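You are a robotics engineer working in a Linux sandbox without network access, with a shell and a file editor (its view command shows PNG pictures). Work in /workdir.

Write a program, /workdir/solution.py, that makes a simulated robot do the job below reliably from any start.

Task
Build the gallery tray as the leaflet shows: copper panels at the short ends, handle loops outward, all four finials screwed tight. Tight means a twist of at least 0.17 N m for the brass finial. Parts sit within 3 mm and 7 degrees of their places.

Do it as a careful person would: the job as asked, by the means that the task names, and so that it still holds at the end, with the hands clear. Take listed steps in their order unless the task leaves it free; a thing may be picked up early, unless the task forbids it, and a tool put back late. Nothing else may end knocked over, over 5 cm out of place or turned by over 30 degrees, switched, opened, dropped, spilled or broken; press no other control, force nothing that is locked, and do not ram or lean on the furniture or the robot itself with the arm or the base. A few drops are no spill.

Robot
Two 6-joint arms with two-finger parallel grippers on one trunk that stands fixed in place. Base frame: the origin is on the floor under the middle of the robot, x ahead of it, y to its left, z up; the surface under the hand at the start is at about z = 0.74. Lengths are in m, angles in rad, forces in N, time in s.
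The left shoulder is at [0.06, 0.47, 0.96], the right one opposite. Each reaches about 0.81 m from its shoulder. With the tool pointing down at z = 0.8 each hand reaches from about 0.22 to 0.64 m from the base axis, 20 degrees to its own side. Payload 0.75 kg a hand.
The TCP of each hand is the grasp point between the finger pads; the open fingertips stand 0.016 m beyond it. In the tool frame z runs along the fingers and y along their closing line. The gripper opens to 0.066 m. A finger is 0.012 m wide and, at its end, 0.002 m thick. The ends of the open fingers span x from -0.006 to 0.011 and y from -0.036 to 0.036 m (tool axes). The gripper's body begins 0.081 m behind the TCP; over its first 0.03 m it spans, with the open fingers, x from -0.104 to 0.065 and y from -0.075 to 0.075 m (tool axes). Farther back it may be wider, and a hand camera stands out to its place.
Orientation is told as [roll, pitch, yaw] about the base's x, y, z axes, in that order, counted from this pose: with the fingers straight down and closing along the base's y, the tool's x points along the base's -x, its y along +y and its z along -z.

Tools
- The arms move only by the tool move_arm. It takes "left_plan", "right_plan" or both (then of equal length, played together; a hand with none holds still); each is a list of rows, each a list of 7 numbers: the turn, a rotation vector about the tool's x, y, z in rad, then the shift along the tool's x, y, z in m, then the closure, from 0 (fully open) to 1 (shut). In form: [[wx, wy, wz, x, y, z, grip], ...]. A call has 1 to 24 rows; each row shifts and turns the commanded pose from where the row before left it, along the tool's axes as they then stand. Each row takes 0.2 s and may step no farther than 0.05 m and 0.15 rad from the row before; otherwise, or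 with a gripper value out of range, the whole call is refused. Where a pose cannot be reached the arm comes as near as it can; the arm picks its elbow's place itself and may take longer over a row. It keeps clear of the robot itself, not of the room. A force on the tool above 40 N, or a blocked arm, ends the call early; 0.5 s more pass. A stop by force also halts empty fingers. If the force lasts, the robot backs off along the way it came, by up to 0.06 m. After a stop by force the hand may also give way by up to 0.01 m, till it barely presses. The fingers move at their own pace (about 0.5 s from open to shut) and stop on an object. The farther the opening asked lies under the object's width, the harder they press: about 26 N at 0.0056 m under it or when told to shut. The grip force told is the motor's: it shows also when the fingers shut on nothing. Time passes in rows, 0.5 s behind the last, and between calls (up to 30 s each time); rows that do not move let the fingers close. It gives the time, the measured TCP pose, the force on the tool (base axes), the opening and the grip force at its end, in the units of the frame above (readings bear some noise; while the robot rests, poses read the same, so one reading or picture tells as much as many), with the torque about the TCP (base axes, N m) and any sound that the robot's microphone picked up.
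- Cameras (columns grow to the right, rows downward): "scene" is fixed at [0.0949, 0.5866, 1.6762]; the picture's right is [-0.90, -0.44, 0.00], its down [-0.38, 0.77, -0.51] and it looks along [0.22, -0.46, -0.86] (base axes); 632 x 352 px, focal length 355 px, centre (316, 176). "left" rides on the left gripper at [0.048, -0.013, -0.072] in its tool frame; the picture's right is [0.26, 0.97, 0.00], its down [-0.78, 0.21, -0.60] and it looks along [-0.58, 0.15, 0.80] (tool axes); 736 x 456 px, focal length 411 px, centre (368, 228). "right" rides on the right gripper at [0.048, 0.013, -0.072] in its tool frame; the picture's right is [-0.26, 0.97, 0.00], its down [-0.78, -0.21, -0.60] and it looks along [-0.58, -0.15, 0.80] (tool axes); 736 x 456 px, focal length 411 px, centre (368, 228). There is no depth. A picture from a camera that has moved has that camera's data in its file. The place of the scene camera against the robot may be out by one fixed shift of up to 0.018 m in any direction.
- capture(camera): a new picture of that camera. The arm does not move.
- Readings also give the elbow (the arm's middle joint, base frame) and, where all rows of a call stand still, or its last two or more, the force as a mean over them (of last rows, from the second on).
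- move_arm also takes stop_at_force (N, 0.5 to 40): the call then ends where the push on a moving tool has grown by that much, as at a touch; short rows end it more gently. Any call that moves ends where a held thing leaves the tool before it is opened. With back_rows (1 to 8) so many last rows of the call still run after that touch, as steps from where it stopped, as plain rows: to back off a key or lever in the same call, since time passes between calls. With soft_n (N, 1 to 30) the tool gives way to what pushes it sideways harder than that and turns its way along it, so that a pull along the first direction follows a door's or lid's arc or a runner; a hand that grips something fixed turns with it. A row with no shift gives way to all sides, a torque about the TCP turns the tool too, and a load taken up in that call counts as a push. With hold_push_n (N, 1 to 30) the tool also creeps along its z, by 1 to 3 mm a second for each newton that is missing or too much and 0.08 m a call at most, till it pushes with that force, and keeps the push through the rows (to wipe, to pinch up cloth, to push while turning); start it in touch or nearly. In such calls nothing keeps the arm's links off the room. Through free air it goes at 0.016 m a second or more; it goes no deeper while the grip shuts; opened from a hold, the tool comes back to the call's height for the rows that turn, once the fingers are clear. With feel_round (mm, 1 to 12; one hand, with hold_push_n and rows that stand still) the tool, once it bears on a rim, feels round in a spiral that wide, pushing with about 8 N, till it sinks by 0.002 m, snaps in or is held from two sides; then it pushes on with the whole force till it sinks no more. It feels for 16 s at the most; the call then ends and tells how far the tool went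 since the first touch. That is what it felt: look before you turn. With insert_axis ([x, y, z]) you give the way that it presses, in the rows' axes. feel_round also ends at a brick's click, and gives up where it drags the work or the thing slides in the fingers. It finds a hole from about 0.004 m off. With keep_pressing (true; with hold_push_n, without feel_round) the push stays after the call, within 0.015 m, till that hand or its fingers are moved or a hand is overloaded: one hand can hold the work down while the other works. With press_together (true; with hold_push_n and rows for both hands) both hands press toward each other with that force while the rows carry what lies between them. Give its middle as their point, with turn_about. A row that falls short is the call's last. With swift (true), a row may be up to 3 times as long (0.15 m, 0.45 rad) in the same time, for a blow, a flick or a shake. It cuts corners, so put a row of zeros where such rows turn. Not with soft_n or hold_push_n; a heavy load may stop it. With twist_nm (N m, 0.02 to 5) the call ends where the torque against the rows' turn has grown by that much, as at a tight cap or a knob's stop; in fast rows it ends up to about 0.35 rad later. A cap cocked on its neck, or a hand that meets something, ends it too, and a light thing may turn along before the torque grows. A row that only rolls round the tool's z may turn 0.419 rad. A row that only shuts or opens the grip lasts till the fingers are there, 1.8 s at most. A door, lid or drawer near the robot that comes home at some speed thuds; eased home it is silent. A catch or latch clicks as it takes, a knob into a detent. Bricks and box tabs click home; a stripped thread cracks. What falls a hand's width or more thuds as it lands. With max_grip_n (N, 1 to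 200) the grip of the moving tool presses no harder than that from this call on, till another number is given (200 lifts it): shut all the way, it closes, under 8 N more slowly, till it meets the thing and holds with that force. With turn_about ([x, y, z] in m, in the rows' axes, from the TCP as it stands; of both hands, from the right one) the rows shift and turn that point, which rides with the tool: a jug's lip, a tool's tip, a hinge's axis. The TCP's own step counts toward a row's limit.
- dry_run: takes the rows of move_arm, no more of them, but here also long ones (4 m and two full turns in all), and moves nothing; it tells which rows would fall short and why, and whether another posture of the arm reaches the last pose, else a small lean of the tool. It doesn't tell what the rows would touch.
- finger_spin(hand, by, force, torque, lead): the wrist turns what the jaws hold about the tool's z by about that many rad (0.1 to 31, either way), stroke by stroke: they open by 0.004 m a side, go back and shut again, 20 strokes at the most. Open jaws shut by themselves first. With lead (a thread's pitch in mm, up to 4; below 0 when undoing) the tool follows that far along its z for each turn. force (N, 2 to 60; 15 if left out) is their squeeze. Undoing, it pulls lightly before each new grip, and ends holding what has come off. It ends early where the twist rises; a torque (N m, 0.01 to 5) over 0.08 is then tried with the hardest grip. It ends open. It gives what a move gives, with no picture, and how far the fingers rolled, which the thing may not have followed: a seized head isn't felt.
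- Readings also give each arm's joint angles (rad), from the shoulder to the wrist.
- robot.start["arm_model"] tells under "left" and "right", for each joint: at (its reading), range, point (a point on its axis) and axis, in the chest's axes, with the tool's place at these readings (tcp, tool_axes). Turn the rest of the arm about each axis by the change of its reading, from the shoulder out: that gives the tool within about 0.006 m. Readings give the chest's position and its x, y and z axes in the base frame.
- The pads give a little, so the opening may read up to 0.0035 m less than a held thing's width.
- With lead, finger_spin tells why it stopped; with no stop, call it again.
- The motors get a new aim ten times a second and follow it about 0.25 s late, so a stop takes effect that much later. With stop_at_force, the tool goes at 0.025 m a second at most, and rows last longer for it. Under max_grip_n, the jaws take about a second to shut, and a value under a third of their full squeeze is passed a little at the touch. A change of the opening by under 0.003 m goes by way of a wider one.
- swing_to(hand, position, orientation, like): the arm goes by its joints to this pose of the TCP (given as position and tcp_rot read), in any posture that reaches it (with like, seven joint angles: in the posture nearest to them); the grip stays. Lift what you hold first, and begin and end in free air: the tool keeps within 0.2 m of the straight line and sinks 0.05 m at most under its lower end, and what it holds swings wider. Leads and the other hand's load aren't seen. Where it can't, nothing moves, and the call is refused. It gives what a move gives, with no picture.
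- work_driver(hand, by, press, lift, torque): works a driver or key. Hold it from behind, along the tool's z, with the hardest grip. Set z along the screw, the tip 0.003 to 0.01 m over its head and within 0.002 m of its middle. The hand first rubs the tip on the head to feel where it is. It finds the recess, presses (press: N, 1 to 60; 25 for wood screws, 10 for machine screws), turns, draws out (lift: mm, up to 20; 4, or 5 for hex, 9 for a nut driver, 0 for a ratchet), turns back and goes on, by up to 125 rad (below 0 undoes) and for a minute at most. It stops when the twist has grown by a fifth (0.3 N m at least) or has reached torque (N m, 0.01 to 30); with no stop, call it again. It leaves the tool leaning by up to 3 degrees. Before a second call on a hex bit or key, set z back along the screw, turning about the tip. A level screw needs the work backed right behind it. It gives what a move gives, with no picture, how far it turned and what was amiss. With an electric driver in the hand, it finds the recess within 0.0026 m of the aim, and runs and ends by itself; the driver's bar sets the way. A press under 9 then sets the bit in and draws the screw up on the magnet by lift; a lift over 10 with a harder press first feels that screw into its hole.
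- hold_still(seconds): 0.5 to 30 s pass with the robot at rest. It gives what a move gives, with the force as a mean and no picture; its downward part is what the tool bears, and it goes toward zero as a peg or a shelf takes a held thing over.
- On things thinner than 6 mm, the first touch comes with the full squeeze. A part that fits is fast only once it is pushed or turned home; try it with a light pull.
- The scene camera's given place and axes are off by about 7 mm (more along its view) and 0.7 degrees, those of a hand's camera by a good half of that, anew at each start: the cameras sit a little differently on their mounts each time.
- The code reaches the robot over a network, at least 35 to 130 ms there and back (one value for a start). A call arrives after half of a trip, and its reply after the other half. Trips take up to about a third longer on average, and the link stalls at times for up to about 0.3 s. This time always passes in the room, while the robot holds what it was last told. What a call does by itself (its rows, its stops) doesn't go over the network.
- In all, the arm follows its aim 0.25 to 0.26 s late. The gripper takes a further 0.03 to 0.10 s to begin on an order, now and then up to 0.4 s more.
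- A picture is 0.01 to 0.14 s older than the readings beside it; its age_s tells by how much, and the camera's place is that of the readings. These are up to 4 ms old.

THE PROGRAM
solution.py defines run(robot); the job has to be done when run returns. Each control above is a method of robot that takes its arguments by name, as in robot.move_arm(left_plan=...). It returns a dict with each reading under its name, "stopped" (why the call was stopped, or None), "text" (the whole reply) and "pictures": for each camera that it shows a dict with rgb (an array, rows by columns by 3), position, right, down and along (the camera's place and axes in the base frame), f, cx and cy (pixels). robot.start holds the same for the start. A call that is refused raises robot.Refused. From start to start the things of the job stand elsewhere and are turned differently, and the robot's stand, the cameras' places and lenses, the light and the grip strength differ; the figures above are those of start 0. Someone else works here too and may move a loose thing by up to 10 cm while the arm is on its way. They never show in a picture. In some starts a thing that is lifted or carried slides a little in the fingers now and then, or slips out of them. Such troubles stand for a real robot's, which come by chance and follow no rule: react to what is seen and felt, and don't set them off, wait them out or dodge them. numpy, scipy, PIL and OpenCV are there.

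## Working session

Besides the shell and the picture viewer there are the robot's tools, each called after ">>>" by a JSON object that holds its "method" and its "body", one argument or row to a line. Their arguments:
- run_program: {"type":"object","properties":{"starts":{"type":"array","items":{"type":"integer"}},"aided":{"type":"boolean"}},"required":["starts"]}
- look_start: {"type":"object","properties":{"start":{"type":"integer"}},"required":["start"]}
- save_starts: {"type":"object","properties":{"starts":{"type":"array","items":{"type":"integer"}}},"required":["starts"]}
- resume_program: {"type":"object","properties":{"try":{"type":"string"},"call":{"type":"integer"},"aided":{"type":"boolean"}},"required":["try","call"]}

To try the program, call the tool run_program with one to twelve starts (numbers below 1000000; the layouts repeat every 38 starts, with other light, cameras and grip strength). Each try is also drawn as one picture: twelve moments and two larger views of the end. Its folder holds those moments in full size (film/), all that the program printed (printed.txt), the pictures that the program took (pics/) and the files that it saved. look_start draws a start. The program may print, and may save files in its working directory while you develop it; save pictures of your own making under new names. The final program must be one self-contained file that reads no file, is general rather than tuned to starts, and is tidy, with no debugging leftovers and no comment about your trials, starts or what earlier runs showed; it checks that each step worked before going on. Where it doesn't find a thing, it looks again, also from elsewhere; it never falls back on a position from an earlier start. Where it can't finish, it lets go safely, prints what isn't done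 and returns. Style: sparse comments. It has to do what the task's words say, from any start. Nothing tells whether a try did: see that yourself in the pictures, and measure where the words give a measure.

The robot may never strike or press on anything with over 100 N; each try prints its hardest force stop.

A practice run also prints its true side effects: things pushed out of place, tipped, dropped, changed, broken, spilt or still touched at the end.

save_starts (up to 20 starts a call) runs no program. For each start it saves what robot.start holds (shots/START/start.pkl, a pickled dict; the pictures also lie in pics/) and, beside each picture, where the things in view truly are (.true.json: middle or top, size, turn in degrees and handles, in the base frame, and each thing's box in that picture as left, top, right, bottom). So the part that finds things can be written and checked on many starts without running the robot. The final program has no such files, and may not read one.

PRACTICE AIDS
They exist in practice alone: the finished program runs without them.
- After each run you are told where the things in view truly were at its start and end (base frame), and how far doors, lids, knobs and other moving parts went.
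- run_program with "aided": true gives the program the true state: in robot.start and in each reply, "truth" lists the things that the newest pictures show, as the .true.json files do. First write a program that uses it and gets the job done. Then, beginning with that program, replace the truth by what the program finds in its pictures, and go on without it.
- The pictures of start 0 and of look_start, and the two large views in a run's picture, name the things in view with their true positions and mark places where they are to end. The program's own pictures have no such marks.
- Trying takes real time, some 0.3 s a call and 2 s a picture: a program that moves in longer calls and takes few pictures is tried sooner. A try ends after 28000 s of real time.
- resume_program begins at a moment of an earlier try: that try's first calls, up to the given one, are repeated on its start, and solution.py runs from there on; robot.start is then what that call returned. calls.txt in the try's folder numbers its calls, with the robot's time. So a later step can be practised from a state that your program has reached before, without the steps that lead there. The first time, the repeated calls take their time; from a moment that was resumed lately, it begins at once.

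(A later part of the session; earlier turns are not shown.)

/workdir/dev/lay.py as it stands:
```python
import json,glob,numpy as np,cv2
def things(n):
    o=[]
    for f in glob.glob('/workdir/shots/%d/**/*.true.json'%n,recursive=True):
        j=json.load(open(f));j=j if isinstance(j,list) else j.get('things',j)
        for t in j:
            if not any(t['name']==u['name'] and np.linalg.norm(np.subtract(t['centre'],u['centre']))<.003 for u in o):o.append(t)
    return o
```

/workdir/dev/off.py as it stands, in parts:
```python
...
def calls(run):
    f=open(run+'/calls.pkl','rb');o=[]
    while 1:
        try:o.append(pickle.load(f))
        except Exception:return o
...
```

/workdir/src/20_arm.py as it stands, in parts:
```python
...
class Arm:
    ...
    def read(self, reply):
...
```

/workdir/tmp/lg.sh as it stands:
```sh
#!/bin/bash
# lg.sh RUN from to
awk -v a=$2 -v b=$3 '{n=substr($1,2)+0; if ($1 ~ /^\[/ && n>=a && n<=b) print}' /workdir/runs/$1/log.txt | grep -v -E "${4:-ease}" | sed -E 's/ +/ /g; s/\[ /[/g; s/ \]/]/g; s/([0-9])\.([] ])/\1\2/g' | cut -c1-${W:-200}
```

View /workdir/tmp/a.png

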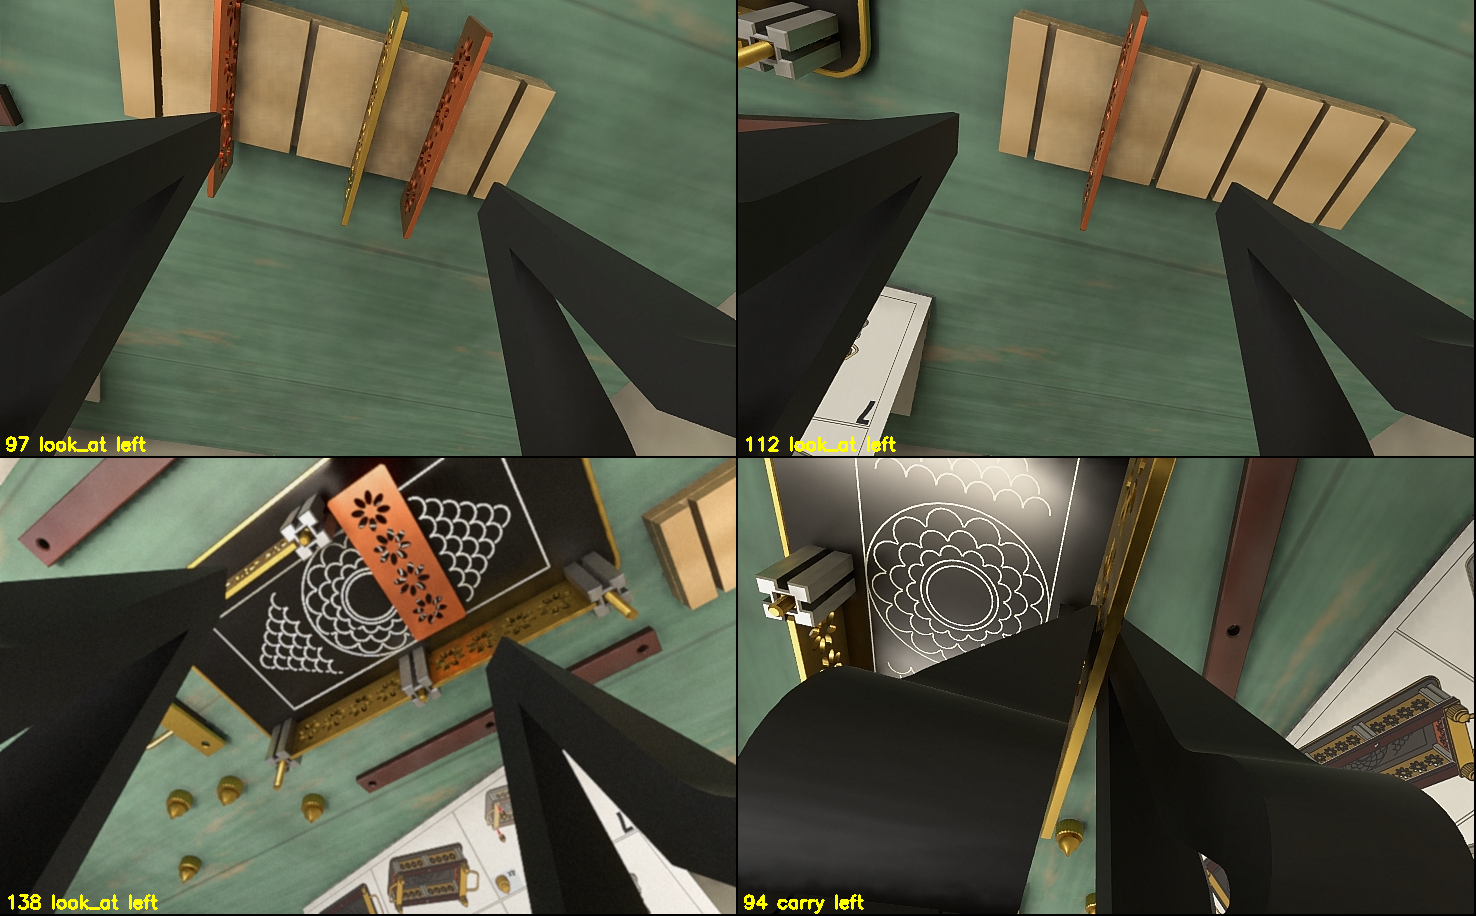

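```bash
cd /workdir; W=130 tmp/lg.sh 018_start6 722 791 "ease|tray"; for r in 6 8 13 15 20; do echo $r; grep -h "tighten" runs/018_start$r/log.txt | awk '{printf "%s/%s ", $6,$7; if ($7>0.3) print ""}'; done
```

```text
[724 1182s p169] load 18 0.327 [2.8 3.6 -0.1 0.3 0.2 -0.4] [8.1 11.7 15 0.2 0.1 0.5]
[726 1188s p169] thread 12 -5.37 [0.9 -0.4] [-3.7 -4.7 16.4]
[726 1188s p169] seated 6.63 [0.9 -0.5] [-3.7 -4.7 16.4]
[727 1191s p169] stroke 2.84 0.0337 [-2.9 -4.7 7.9] 22 [-0.4 -2.8 21.9]
[731 1196s p170] finial 0.511 [0.1 -0.3 0.4] 6.41
[734 1205s p170] stroke 2.83 0.0287 [1.8 3.1 -0.3] 22 [-0.1 0.3 23.4]
[738 1210s p171] finial 0.413 [0.1 0.1 -0.2] 4.92
[741 1218s p171] stroke 2.84 -0.000441 [1 -0.9 3.7] 22 [-0.3 -2 24.1]
[745 1223s p172] finial 0.489 [0.1 -0.2 0.3] 4.55
[748 1231s p172] stroke 2.84 0.0441 [1.5 -0.3 0.1] 22 [-0.3 -1.2 21.8]
[752 1237s p173] finial 0.435 [0 0.1 0.1] 3.46
[755 1245s p173] stroke 2.83 0.0206 [1 1.7 -0.4] 22 [0 -0.6 21.7]
[759 1251s p174] finial 0.484 [0.1 -0 0.2] 2.65
[762 1259s p174] stroke 2.84 0.0328 [0.9 0 0] 22 [-0.3 -0.7 20.8]
[766 1265s p175] finial 0.478 [0.1 0.2 -0.2] 1.35
[769 1273s p175] stroke 2.84 0.0214 [1.7 -0.3 0.6] 22 [-0.2 -1.1 20]
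[773 1278s p176] finial 0.462 [-0 0.2 0.1] 0.735
[776 1284s p176] reply move_arm {'stopped': 'stopped in row 8 (right hand): the torque grew by the amount asked; the commanded pos
[776 1284s p176] stroke -0.64 -0.0489 [0 0.7 0] 22 [-0.2 -3.4 19.2]
[780 1287s p177] finial 0.495 [0.1 -0.2 0.1] 0.0681
[783 1290s p177] tighten -0.883 32.4 0.0918 [-1.7 -1.2 4.5] 22.8
[784 1292s p177] tighten -0.715 14.7 0.00228 [-1.5 -1.4 1.2] 21.6
[785 1293s p177] tighten -0.59 40 0.221 [0.3 -0.7 1.6] 21.2
[786 1294s p177] tighten -0.46 59.6 0.353 [0.9 0.4 3.8] 21.2
[791 1299s p178] part 60 0.566 0.955 [0 -0 0 0.3 -0.2 -0.2]
[791 1299s p178] MOVE finial 5.01 right [401.3 -196 753.9] [235 0 740] -15 6 RELAY 
6
38.6/0.24 30.7/0.18 35/0.21 40.9/0.189 37.2/0.131 34.5/0.131 42.9/0.191 24.6/0.143 37.9/0.214 35.2/0.208 33.7/0.201 36.6/0.221 41.6/0.168 44.3/0.209 32.4/0.0918 14.7/0.00228 40/0.221 59.6/0.353 
13.3/0.0379 9.2/0.0196 9.52/0.0505 14.5/-0.0117 18.3/0.0214 16.2/0.0497 15.8/0.0102 11.7/0.0574 9.22/0.0402 18.3/0.0644 13.3/0.0162 17.1/0.151 26.7/0.102 28.8/0.148 37.8/0.239 56.9/0.434 
8
23.1/0.13 18.9/0.189 21.1/0.139 23.5/0.129 13.8/0.129 24.5/0.192 18.5/0.122 23.4/0.172 17.8/0.112 22.3/0.191 19.9/0.0813 18.8/0.15 21/0.177 18.3/0.138 19.5/0.0961 7.31/-0.00209 28.2/0.179 44.1/0.277 52.6/0.4 
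43.3/0.271 27.4/0.13 18.2/0.104 -5.09/-0.0688 42.8/0.317 
13
42/0.129 23.5/-0.0209 21.6/0.012 22.7/0.0094 24.8/-0.0199 21/0.0622 25.3/0.0331 22/0.0133 22.3/0.0216 20.8/0.0232 34/0.0534 28.3/0.0397 25.3/0.0884 40.8/0.134 11.4/0.063 7.41/0.0231 17.3/0.0728 14.2/0.0631 8.9/0.0312 12.4/-0.000508 15.8/0.0219 16.2/0.0448 17.7/0.0766 12.4/0.0442 11.8/0.0412 16.4/0.00677 7.55/0.0625 16.6/0.0363 27/0.0551 33.3/0.16 40.5/0.153 50.5/0.27 62.2/0.38 
4.43/-0.0859 30.8/0.137 41.3/0.242 51/0.365 
15
13.4/-0.027 -1.08/-0.107 4.83/-0.139 44/0.252 65.2/0.42 
3.95/-0.000346 -7.58/-0.119 12.8/0.1 32.5/0.268 48.1/0.398 
22.3/0.123 21/0.0901 10/0.00537 29.1/0.16 39.8/0.241 57.2/0.36 
20
11.9/-0.0272 33.6/0.198 48.7/0.266 57.7/0.399 
44.1/0.233 60/0.352 
11.9/-0.00119 17.8/0.0172 12.4/0.0277 13.4/0.0184 16.1/-0.00604 16.7/0.0485 8.81/0.039 11.5/0.0174 12.1/0.00566 16.7/-0.00468 13.2/0.0399 16.1/0.0443 17.5/0.0588 17.9/-0.00032 50.7/0.235 60.7/0.347 
```

```bash
cd /workdir; for r in 6 8 13 15 20; do echo == $r; grep -h -E "tighten|stroke|finial |reply|seated|thread 12" runs/018_start$r/log.txt | awk '/MOVE finial/{f=1; printf "\n%s ", substr($7,1,1)} f&&/thread/{printf "T%s ",$6} f&&/ finial [0-9.]* \[/&&!/MOVE/{printf "h%.1f ",$NF} f&&/reply/{printf "STOP "} f&&/tighten/{printf "%d ",$7*100}'; done; ls runs/018_start6; cat runs/018_start6/*.txt | tail -5 | cut -c1-600
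```

```text
== 6

r T-0.296 T-0.401 T-0.193 T-5.36 h5.7 h5.1 h3.8 h2.7 h1.8 h1.0 h-0.1 STOP h0.1 24 18 21 18 13 13 19 14 21 20 20 22 16 20 
r T-5.37 h6.4 h4.9 h4.5 h3.5 h2.6 h1.4 h0.7 STOP h0.1 9 0 22 35 
r 
l T-5.31 h6.4 h5.6 h4.8 STOP h1.9 3 1 5 -1 2 4 1 5 4 6 1 15 10 14 
r 
l T-6.41 h6.2 h5.3 h4.6 h3.2 h2.6 h1.5 h1.1 STOP h1.3 23 43 == 8

r T-4.99 h6.9 h6.2 h5.1 h4.4 h3.1 h2.5 h1.9 STOP h0.2 13 18 13 12 12 19 12 17 11 19 8 15 17 13 
r T-4.16 h7.0 h5.5 h4.2 h3.2 h2.1 h1.0 h-0.1 STOP h-0.8 9 0 17 27 40 
r 
r 
l T-5.58 h6.8 h5.4 h4.8 h3.7 h2.7 h2.0 h1.2 STOP h1.1 27 13 10 -6 31 == 13

r T-5.41 h6.0 h5.1 h6.4 h5.8 h4.2 h3.5 h2.5 STOP h1.2 12 -2 1 0 -1 6 3 1 2 2 5 3 8 13 
r T-4.7 h6.0 h9.0 STOP h5.2 6 2 7 6 3 0 2 4 7 4 4 0 6 3 
r 
l T-7.1 h6.5 h5.5 h4.5 h3.6 h3.1 h2.0 h1.2 STOP h0.5 5 16 15 27 38 
r 
l T-6.33 h6.4 h5.5 h4.8 h3.7 h2.7 h1.9 h1.1 STOP h0.1 -8 13 24 36 == 15

r T-7.29 h5.5 h5.8 h4.8 h3.5 h2.9 h1.3 h1.1 STOP h0.5 -2 -10 -13 25 42 
r T-6.08 h6.3 h5.4 h4.7 h3.5 h2.4 h1.9 h0.8 STOP h0.9 0 -11 10 26 39 
r 
r 
l T0.608 T-4.83 h6.7 h6.1 h5.3 h4.1 h3.3 h2.3 h1.5 STOP h0.9 12 9 0 16 24 36 == 20

r T-4.79 h6.2 h4.8 h4.1 h3.1 h2.3 h0.6 h0.1 STOP h0.2 -2 19 26 39 
r T-5.62 h6.5 h5.5 h4.6 h4.1 h2.9 h1.7 h1.2 STOP h-0.4 23 35 
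r 
l T-5.12 h6.3 h5.8 h5.0 h4.3 h3.3 STOP h1.8 0 1 2 1 0 4 3 1 0 0 3 4 5 0 
r 
l T-6.24 h6.1 h5.4 h4.5 h3.6 h2.8 h1.9 h0.8 STOP h-0.0 23 34 calls.pkl
calls.txt
film
film.png
log.txt
pics
printed.txt
scene.pkl
shots.pkl
solution.py
state_117.pkl
state_143.pkl
state_168.pkl
state_193.pkl
state_238.pkl
state_281.pkl
state_309.pkl
state_333.pkl
state_357.pkl
state_381.pkl
state_430.pkl
state_455.pkl
state_479.pkl
state_481.pkl
state_522.pkl
state_546.pkl
state_596.pkl
state_709.pkl
state_791.pkl
state_874.pkl
state_92.pkl
[967 1599s p207]     tighten -0.884 37.8 0.239 [-0.3 -1.4  3.2] 21.6
[968 1601s p207]     tighten -0.753 56.9 0.434 [-0.1 -1.7  6.2] 21.6
[973 1605s p208]     tray 365 0.822 [-0.2 -0.1 -1.8  0.5  0.1  0.2] [0.9 0.9 0.7 0.1 0.1 0.2]
[973 1605s p208]     part 69 0.67 0.955 [-0.  -0.  -0.   0.6 -0.   0.1]
[974 1609s p208] END {}
```

```bash
cd /workdir; W=120 tmp/lg.sh 018_start6 672 709 "ease|tray"; echo; W=120 tmp/lg.sh 018_start6 835 874 "ease|tray"; cat runs/018_start6/printed.txt | head
```

```text
[674 1117s p162] finial 0.402 [-0.2 0.4 -0.7] 0.966
[677 1126s p162] stroke 2.84 0.0107 [-0.4 -0.5 1.7] 22 [-0.6 -2.2 19.1]
[681 1131s p163] finial 0.446 [-0.2 0.5 -0.8] -0.093
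[684 1137s p163] reply move_arm {'stopped': 'stopped in row 11 (right hand): the torque grew by the amount asked; the co
[684 1137s p163] stroke 0.327 -0.109 [-0.3 -0.2 -0.8] 22 [-1.7 -2.4 17.3]
[688 1141s p164] finial 0.457 [0.3 -0 0.1] 0.0705
[691 1144s p164] tighten -0.888 38.6 0.24 [-3.6 -2.7 3.4] 16.4
[692 1145s p164] tighten -0.73 30.7 0.18 [-2.1 -2.5 0.7] 16.4
[693 1146s p164] tighten -0.584 35 0.21 [-1.6 -2 -0.1] 16.4
[694 1147s p164] tighten -0.44 40.9 0.189 [-2.1 -1.7 0.3] 16.4
[695 1149s p164] tighten -0.286 37.2 0.131 [-0.5 -1.4 -0.2] 16.4
[696 1150s p164] tighten -0.134 34.5 0.131 [0.1 -0.7 -0.1] 16.4
[697 1151s p164] tighten 0.00783 42.9 0.191 [0 -1.5 1.2] 16.4
[698 1152s p164] tighten 0.176 24.6 0.143 [0.4 -1.1 1.9] 16.4
[699 1153s p164] tighten 0.313 37.9 0.214 [2 0.5 3.5] 16.4
[700 1154s p164] tighten 0.466 35.2 0.208 [-1.1 -3 -0.7] 16.4
[701 1155s p164] tighten 0.617 33.7 0.201 [0.3 -1.7 1.1] 16.4
[702 1156s p164] tighten 0.764 36.6 0.221 [1 -1.3 1.8] 16.4
[703 1157s p164] tighten 0.909 41.6 0.168 [1.3 -0.5 0.9] 16.4
[704 1158s p164] tighten 1.06 44.3 0.209 [-0.2 -3.4 2.7] 16.4
[709 1163s p165] part 73 0.702 0.955 [-0 0 -0 0.5 -0.4 0.1]
[709 1163s p165] MOVE finial 1.48 right [551.2 -238.8 754] [318.4 -121 803.1] 0 0 

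[835 1381s p187] stroke 2.84 0.0148 [-2.5 1.3 6] 22 [-1.8 -0.3 22.5]
[839 1387s p188] finial 0.62 [-0.2 0 0.6] 5.59
[842 1394s p188] stroke 2.85 0.0395 [-1.2 0.5 6.9] 22 [-2.3 -0.1 20.3]
[846 1400s p189] finial 0.646 [-0.3 0 0.6] 4.75
[849 1408s p189] reply move_arm {'stopped': 'stopped in row 15 (left hand): the torque grew by the amount asked; the com
[849 1408s p189] stroke 1.97 -0.0849 [0.1 -0.7 0.6] 22 [-5.1 -0.6 18.1]
[853 1412s p190] finial 0.393 [1.6 1.9 1.9] 1.87
[856 1416s p190] tighten -0.859 13.3 0.0379 [-4 4.5 4.4] 16.4
[857 1417s p190] tighten -0.705 9.2 0.0196 [-2.5 2.5 4.3] 16.4
[858 1418s p190] tighten -0.555 9.52 0.0505 [-1.6 2.6 5.7] 16.4
[859 1419s p190] tighten -0.41 14.5 -0.0117 [-2.4 3.2 3.9] 16.4
[860 1420s p190] tighten -0.264 18.3 0.0214 [-1 1.2 1.6] 16.4
[861 1421s p190] tighten -0.112 16.2 0.0497 [-1.3 0.2 0.5] 16.4
[862 1422s p190] tighten 0.0388 15.8 0.0102 [-2.1 0.4 2.6] 16.4
[863 1423s p190] tighten 0.193 11.7 0.0574 [-3.1 1.4 3.8] 16.4
[864 1424s p190] tighten 0.345 9.22 0.0402 [-2.1 1 5.6] 16.4
[865 1425s p190] tighten 0.486 18.3 0.0644 [-5.1 3.1 4.2] 16.4
[866 1426s p190] tighten 0.641 13.3 0.0162 [-5.8 1.7 3] 16.4
[867 1427s p190] tighten 0.787 17.1 0.151 [-6.5 3.2 11.9] 16.4
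[868 1428s p190] tighten 0.928 26.7 0.102 [-8 5.1 11.1] 16.4
[869 1430s p190] tighten 1.08 28.8 0.148 [-8.7 5.4 10] 16.4
[874 1434s p191] part 76 0.717 0.955 [-0 0 -0 0 -1 0.2]
[874 1434s p191] MOVE finial 4.77 right [531 -318.8 754] [250 -30 740] 0 0 RELAY 
```

```bash
cd /workdir; export OMP_NUM_THREADS=1; cat tmp/p2.py; cat tmp/o0.txt tmp/o1.txt | cut -c1-260 | head -60; cat dev/sim.py | head -40
```

```text
exec(open('dev/sim.py').read())
def log(*a): pass
def log_move(b,m):
    if m.cost>5 or m.slide: o.append(brief(m)+(' slide %s %s'%(m.slide[0].name[0],(m.slide[2][:2]*1e3).astype(int)) if m.slide else ''))
def take(b,m): m.arm.part=m.part
def give(b,arm,to,slot=None): arm.part.pose,arm.part.slot=to,slot
def slide_rail(b,r,arm,touch,step): r.pose=shift(*step)@r.pose
_pull=Handler.pull_tray
class Ok(Exception): pass
def pull(b,step):
    def t(m): raise Ok
    b.take=t
    try: _pull(b,step);o.append('NOPULL');return False
    except Ok: b.scene.move_tray(shift(*step)@b.scene.tray);o.append('pull %s'%(step[:2]*1e3).astype(int));return True
    finally: del b.take
Builder.take,Builder.give,Builder.slide_rail,Builder.pull_tray=take,give,slide_rail,pull
for n in map(int,sys.argv[1:]):
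    b=synth(n,int(os.environ.get('SEED',0)));sc=b.scene;o=[];t=time.time();t0=(sc.tray[:2,3]*1e3).astype(int)
    for sh in SLOTS:
        for k in range(8):
            if not sc.loose(sh): break
            try: b.advance(sh)
            except Failed as e:
                o.append('FAIL %s %s'%(sh.name,[(p.middle[:2]*1e3).astype(int).tolist() for p in sc.loose(sh)]))
                for p,S in zip(sc.loose(sh),sc.open_slots(sh)): p.pose,p.slot=sc.tray@S,S
    print(n,t0,'; '.join(o),round(time.time()-t),flush=True)
0 [436  55] copp> 5.9 l t0; rail 5.7 r t45; pull [-59  -3]; fini> 5.3 r t15 18
2 [476  31] bras> 5.2 l t0; copp> 8.3 l t20; rail 8.2 l t-20 slide l [-30 120]; pull [-59   6]; fini> 6.4 r t-30; fini> 6.4 r t-30 18
4 [450 100] rail 5.5 l t45; pull [-60   0]; pull [  0 -60]; fini> 7.6 r t15; fini> 8.3 r t30 13
6 [373   3] rail 5.6 l t-20 slide l [45  0]; FAIL handle [[594, -430]] 19
8 [370  50] rail 8.4 l t-20 slide r [15  0]; hand> 6.0 r t0 19
10 [449 -63] pull [-14   0]; NOPULL; copp> 8.2 l t0; rail 6.4 r t45 slide r [ -30 -120]; pull [-59   1]; fini> 7.9 r t15; fini> 7.6 r t0 18
12 [439 -52] copp> 6.6 l t38; pull [-44  -1]; fini> 5.1 r t15 19
14 [378 -63] rail 6.8 l t-20 slide l [ 30 120]; fini> 5.1 r t15 17
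16 [400 -66] copp> 5.5 l t0; rail 4.6 l t-20 slide l [45 40]; fini> 5.5 r t0 21
18 [ 381 -106] rail 4.7 l t-20 slide r [ 30 -40]; pull [-2 44]; fini> 5.0 r t15 20
20 [410   9]  17
22 [362 109] pull [29  0]; pull [  0 -29]; rail 5.2 l t-20 slide l [45  0]; pull [  0 -29] 22
24 [371 -22] post> 5.2 l t38; pull [29 -1]; rail 4.9 l t-20 slide l [30  0] 24
26 [354 -18] hand> 7.8 r t40; fini> 5.1 r t0; fini> 5.6 r t15 14
28 [406  10] rail 5.8 l t45 slide l [-30 120] 17
30 [390  75] rail 5.0 l t-20 slide l [45 40]; hand> 5.6 r t-20 17
32 [384  34] hand> 5.2 r t0; fini> 5.9 r t30 13
34 [361  53] pull [29  0]; rail 4.9 l t-20 slide r [ 45 -40] 20
36 [386  34] rail 6.1 l t45 slide l [-30 120]; hand> 5.4 r t-10 15
1 [ 454 -104] copp> 5.8 l t20; rail 7.1 l t-20 slide r [ -15 -120]; pull [-59   1]; pull [ 1 59]; fini> 6.2 r t30; fini> 6.7 r t30 16
3 [362  23] pull [44 -4]; rail 4.5 l t-20 slide r [ 60 -40]; fini> 5.4 r t15 25
5 [483   3] bras> 5.3 l t0; copp> 6.4 l t20; pull [-59  -2]; rail 7.7 l t45 slide l [-30  40]; hand> 8.0 r t0 19
7 [470   0] copp> 5.5 l t20; rail 7.2 r t45 slide r [-15 -80]; pull [-45   0] 22
9 [364  19] pull [29 -2]; rail 4.6 l t-20 slide l [60  0] 23
11 [482 -32] post> 5.1 l t30; copp> 8.0 l t38; rail 6.8 r t30; pull [-74  -1]; fini> 5.3 r t0; fini> 5.1 r t0 18
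13 [420   0]  14
15 [422  63] pull [ -2 -29] 14
17 [385 106] rail 7.8 l t-20 slide l [30 40]; pull [  0 -60] 21
19 [389  43]  12
21 [444  17] pull [-29  -1]; fini> 5.3 r t-15 12
23 [438 -64] copp> 6.1 l t30; rail 5.8 l t-20 slide r [ -30 -120]; pull [-74  10]; fini> 5.0 r t15 19
25 [496  55] bras> 8.6 l t0; bras 5.4 r t45; pull [-29   1]; pull [  0 -14]; copp> 7.0 l t10; rail 5.8 l t30 slide l [-45  40]; pull [-59   2]; fini> 8.4 r t15; fini> 8.0 r t15 25
27 [369  90] pull [29  0]; pull [  0 -44]; rail 4.3 l t-20 slide l [30  0]; fini> 5.9 r t30 21
29 [418 103] pull [ -1 -74] 15
31 [370 116] pull [  2 -29]; rail 11.8 l t-20 @213,120 slide l [30 40]; rail 6.6 l t15 slide l [ 15 120]; pull [-29  -2]; fini> 5.3 r t0; fini> 5.1 r t0 22
33 [359 -48] fini> 5.1 r t0; fini> 5.2 r t15 12
35 [399  -6] rail 5.8 r t45 16
37 [479  51] bras 5.9 l t45; copp> 8.7 l t10; copp 5.1 r t38; rail 7.3 l t-20 slide l [  0 120]; pull [-89  -1]; fini> 7.8 r t0; fini> 7.7 r t15 18
exec(open('dev/off.py').read());exec(open('dev/lay.py').read())
START=pickle.load(open('runs/015_start0/calls.pkl','rb'))
NM={'grooved post':POST,'brass panel':BRASS,'copper panel':COPPER,'wooden rail':RAIL,'loop handle':HANDLE,'brass finial':FINIAL}
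def synth(n,seed=0):
    rng=np.random.default_rng(n+100*seed);R=FakeRobot(START);arms=[Arm(R,'left'),Arm(R,'right')]
    for a in arms: a.calibrate(np.r_[rng.normal(size=6)*[.01,.004,.006,.04,.03,.035],np.zeros(12)])
    T=things(n);t=T[[t['name'] for t in T].index('oblong tray')];sc=Scene(flat(*t['centre'][:2],.75,wrap(t['yaw']*DEG-PI/2,PI)+PI/2))
    for t in T:
        sh=NM.get(t['name'])
        if sh: P=flat(*t['centre'][:2],.752 if sh in PANELS else .74,(t['yaw']-90*(sh is HANDLE))*DEG)@shift(*-sh.middle[:2]);sc.parts.append(Part(sh,P))
    sc.find_rack();far=max(apply(p.pose,p.shape.corners)[:,0].max() for p in sc.parts if p.shape is RAIL)
    sc.leaflet=leaflet_box(flat(max(far+.03,.66),sc.tray[1,3]-.08*(n in(8,36)),TABLE,0))
    for sh in SLOTS:
        while sc.missing(sh):
            s=1 if sh is POST else -1;P=flat(rng.uniform(.28,.66),sc.tray[1,3]+s*rng.uniform(.19,.5),.74,rng.uniform(0,6.3))@shift(*-sh.middle[:2])
            if clearance(apply(P,sh.edges[:,:3]),0,sc.boxes())>.015: sc.parts.append(Part(sh,P))
    sc.footing=np.vstack([sc.footing]+[apply(p.pose,p.shape.corners) for p in sc.parts])
    b=Builder.__new__(Builder);b.arms,b.scene=arms,sc;return b
def brief(m):
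    G=GRIPS[m.part.shape];j=[g is m.grasp for g in G.poses].index(True)
    return '%s%s %.1f %s t%d'%(m.part.shape.name[:4],'>'*(m.slot is None),m.cost,m.arm.name[0],G.tilts[j])+(' @%d,%d'%tuple(m.part.middle[:2]*1e3) if m.cost>9 else '')
```

```bash
cd /workdir; grep -h -A14 PULL runs/01[5-8]*/log.txt | grep -v ease | sed -E 's/ +/ /g' | cut -c1-150; cat > tmp/s2.py <<'E'
exec(open('dev/off.py').read())
C=calls('runs/018_start1')
for i in range(643,652):
    k,kw,r=C[i];print(i,k,len(kw.get('right_plan',[])),r.get('right_position'),r.get('right_tcp_rot'),r.get('right_ft_force'),r.get('right_torque'),r.get('right_finger_gap'))
E
python3 tmp/s2.py
```

```text
[177 277s p60] PULL [-60. 1.6 -0. ] rail 0.221 left
[183 292s p60] at grasp [ 1.3 -1.8 -0.3 -0.8 -0.3 -0.7]
[184 293s p60] gap 21.1 [-1.8 -2.6 1.7 -0.8 0.4 -0.4]
[185 297s p60] pulled [-42.1 9.1 3.6] [ 9.5 -2.5 0.8]
[190 302s p61] tray 561 0.898 [-0.2 -0.6 44.3 3.3 -1. 0.3] [1. 0.8 0.7 0. 0.1 0.1]
[190 302s p61] PULL [ -0.5 -20. 0. ] handle 0.634 right
[197 316s p61] at grasp [-5.4 2.6 -3.5 0.4 0.3 -0. ]
[198 317s p61] gap 23.8 [-3.4 4.7 -3.7 0.2 0.4 1.1]
[199 319s p61] pulled [ -5.6 -13.1 1.2] [ 4. 10. -2.7]
[204 326s p62] tray 582 0.915 [ -0.1 0.7 -16.4 2.5 -2.7 0.1] [0.9 0.8 0.8 0.1 0.1 0.1]
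[204 326s p62] TROUBLE a handle or its place is out of reach
[204 326s p62] PULL [-40. -0. -0.] rail 0.229 left
[210 341s p62] at grasp [-5. -3.2 0. -0.5 0.9 -0.8]
[211 342s p62] gap 21.1 [-3. -2.3 -0. -0.5 -0.2 -0.3]
[212 345s p62] pulled [-21.1 4.8 4.2] [ 8.1 -2.8 -0.9]
[217 350s p63] tray 585 0.893 [-0.1 -1.1 26.8 1.3 -0.5 0.1] [1. 0.8 0.7 0. 0.1 0.1]
[217 350s p63] TROUBLE a handle or its place is out of reach
[217 350s p63] PULL [ 0.6 -20. -0. ] handle 0.619 right
[224 367s p63] at grasp [ 1.1 -3.4 -1.6 0.3 0.4 -0.4]
[225 368s p63] gap 23.8 [-4.3 1.8 -0.6 0.6 0.8 -0.2]
[226 370s p63] pulled [ -4.5 -12.2 0.4] [ 3.1 9. -1.4]
[231 378s p64] tray 582 0.924 [ -0.2 0.6 -10.4 2.4 -1.8 0.2] [0.9 0.8 0.8 0.1 0.1 0.1]
[231 378s p64] TROUBLE a handle or its place is out of reach
[231 378s p64] MOVE finial 1.91 right [457.3 -97.4 754. ] [414.1 -26. 801.3] 0 0 
[233 382s p65] part 73 0.682 0.955 [0. 0. 0. 0.1 1.4 0. ]
[237 385s p66] part 58 0.563 0.955 [-0. -0. -0. -0.2 -0.4 0. ]
--
[637 1005s p150] PULL [-60. 1. 0.] rail 0.501 right
[642 1014s p150] at grasp [ 0.4 -1. -3.9 -0.1 0.1 0.1]
[643 1015s p150] gap 21 [-1.6 -0.9 -3.9 -1.3 1.9 0.5]
[644 1019s p150] pulled [-31.2 -9.4 9.9] [14.7 3.7 0.9]
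[645 1021s p150] TROUBLE the right arm fell short
[649 1025s p151] load 13 0.149 [-0.5 -2.3 -0.8 -0.2 -0.2 0.8] [9.9 5.1 4.3 0.8 0.1 1. ]
[649 1025s p151] tray 11 0.0418 [-0. -0. 20.9 5.6 -1. 0. ] [1. 1. 9.1 0.7 0.2 0.5]
[650 1028s p151] reply move_arm {'stopped': 'stopped in row 7 (right hand): the held thing left the tool; the commanded pose is now the measured one',
[650 1028s p151] CRASH Traceback (most recent call last):
 File "solution.py", line 1679, in build
 self.advance(shape)
 ~~~~~~~~~~~~^^^^^^^
--
[699 1220s p162] PULL [ -3.1 -29.8 0. ] handle 0.0989 right
[705 1232s p162] at grasp [-6. -2.7 3.2 0.4 -0.3 -1.3]
[706 1233s p162] gap 23.6 [-4. -2.6 3.3 -0. -0.9 -0.4]
[707 1236s p162] pulled [ -9.2 -12.6 3.3] [ 7.3 15.3 -3.4]
[708 1237s p162] pulled [-11.5 -21.2 4.6] [ 5.7 16.6 -2.8]
[713 1244s p163] tray 492 0.856 [ -0.2 0.7 -26.4 1. -3.1 0.4] [1. 0.8 0.9 0.1 0.1 0.1]
[713 1244s p163] MOVE finial 1.47 right [ 537.9 -201.8 753.9] [332.2 -67.2 803.5] 0 0 
[715 1248s p164] part 65 0.625 0.955 [-0. -0. 0. -1. 0.1 -0. ]
[719 1253s p165] part 52 0.542 0.955 [ 0. 0. 0. 0.2 0.3 -0. ]
--
[424 665s p110] PULL [15. -0.1 0. ] rail 0.617 left
[429 674s p110] at grasp [-2.3 -3.3 -1.5 -0.4 1.2 -0.7]
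[430 675s p110] gap 20.9 [-2.2 -5.1 -1.8 -1. -0. -0.4]
[431 677s p110] pulled [ 2.3 -1.6 -0.4] [-16.1 13.9 8.1]
[432 678s p110] pulled [ 9.3 -6.6 -0.7] [-16.2 11.2 6.5]
[437 684s p111] tray 545 0.809 [ -0.1 -0.5 -45.6 3.9 1.6 0.2] [0.9 0.9 0.8 0. 0.1 0.1]
[437 684s p111] MOVE rail 10.6 left [222.3 66.6 744.1] [315.3 48.1 790.2] -20 -93 ('SLIDE', 'right', array([-3.7, 2.1, -9.1]), 0, array([15., 0., 0.])
[440 696s p112] part 101 0.571 0.918 [ 0. -0. 1.5 -0.4 -0.5 0. ]
[445 703s p112] pressed [-0.3 -0.6 -2.6] [-2.2 -7.4 8.6]
--
[450 711s p113] PULL [15. -0.7 0. ] rail 1.01 left
[456 727s p113] at grasp [-0.3 -3.6 3.8 -0.8 -0.8 -0.5]
[457 728s p113] gap 20.9 [ 1.3 -3.5 1.9 -0.6 -0.8 -0.3]
[458 729s p113] pulled [ 3.3 -2.1 -0.5] [-15.5 15.2 8.2]
[459 730s p113] pulled [ 9.2 -6.6 -0.9] [-16.2 12.9 8.6]
[464 736s p114] tray 552 0.812 [ -0.1 -0.7 -40.5 3.3 2.5 0.3] [0.9 0.9 0.8 0. 0.1 0.1]
[464 736s p114] MOVE rail 7.21 right [231.5 69.8 744. ] [322.1 47.5 790.3] 30 -103 ('SLIDE', 'left', array([-3.7, -2.1, -9.1]), 0, array([15., 80., 0.
[466 745s p115] part 135 0.625 0.717 [-0. -0. 3.8 0.1 0.1 0.1]
[471 751s p115] pressed [ 0.3 0.9 -2.5] [-2.1 7.2 14.7]
643 move_arm 1 [0.391, -0.1198, 0.8082] [-0.01, 0.01, 1.601] [0.7, 0.4, 4.4] [-0.08, 0.06, -0.02] 0.021
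644 move_arm 15 [0.3598, -0.129, 0.8182] [-0.051, -0.012, 1.56] [14.7, 3.7, 0.9] [-0.13, -0.09, -0.01] 0.021
645 move_arm 8 [0.3394, -0.1265, 0.8168] [-0.044, -0.01, 1.513] [13.9, -2.5, 1.3] [0.09, -0.13, -0.19] 0.021
646 move_arm 4 [0.3174, -0.1157, 0.8601] [-0.026, -0.002, 1.527] [4.1, 0.3, -3.9] [-0.07, -0.22, -0.51] 0.0216
647 swing_to 0 [0.3287, -0.1167, 0.8644] [-0.04, -0.016, 1.543] [-0.8, 6.7, -5.9] [-0.03, 0.03, 0.1] 0.021
648 move_arm 2 [0.3798, -0.1133, 0.8604] [0.002, 0.022, 1.686] [-7.1, -4.8, 0.1] [-0.07, 0.21, 0.76] 0.0234
649 capture 0 None None None None None
650 move_arm 7 [0.4005, -0.1309, 0.9472] [-0.019, -0.011, 0.84] [0.9, 0.0, 1.8] [-0.03, 0.02, -0.02] 0.0Traceback (most recent call last):
  File "/workdir/tmp/s2.py", line 4, in <module>
    k,kw,r=C[i];print(i,k,len(kw.get('right_plan',[])),r.get('right_position'),r.get('right_tcp_rot'),r.get('right_ft_force'),r.get('right_torque'),r.get('right_finger_gap'))
           ~^^^
IndexError: list index out of range
```

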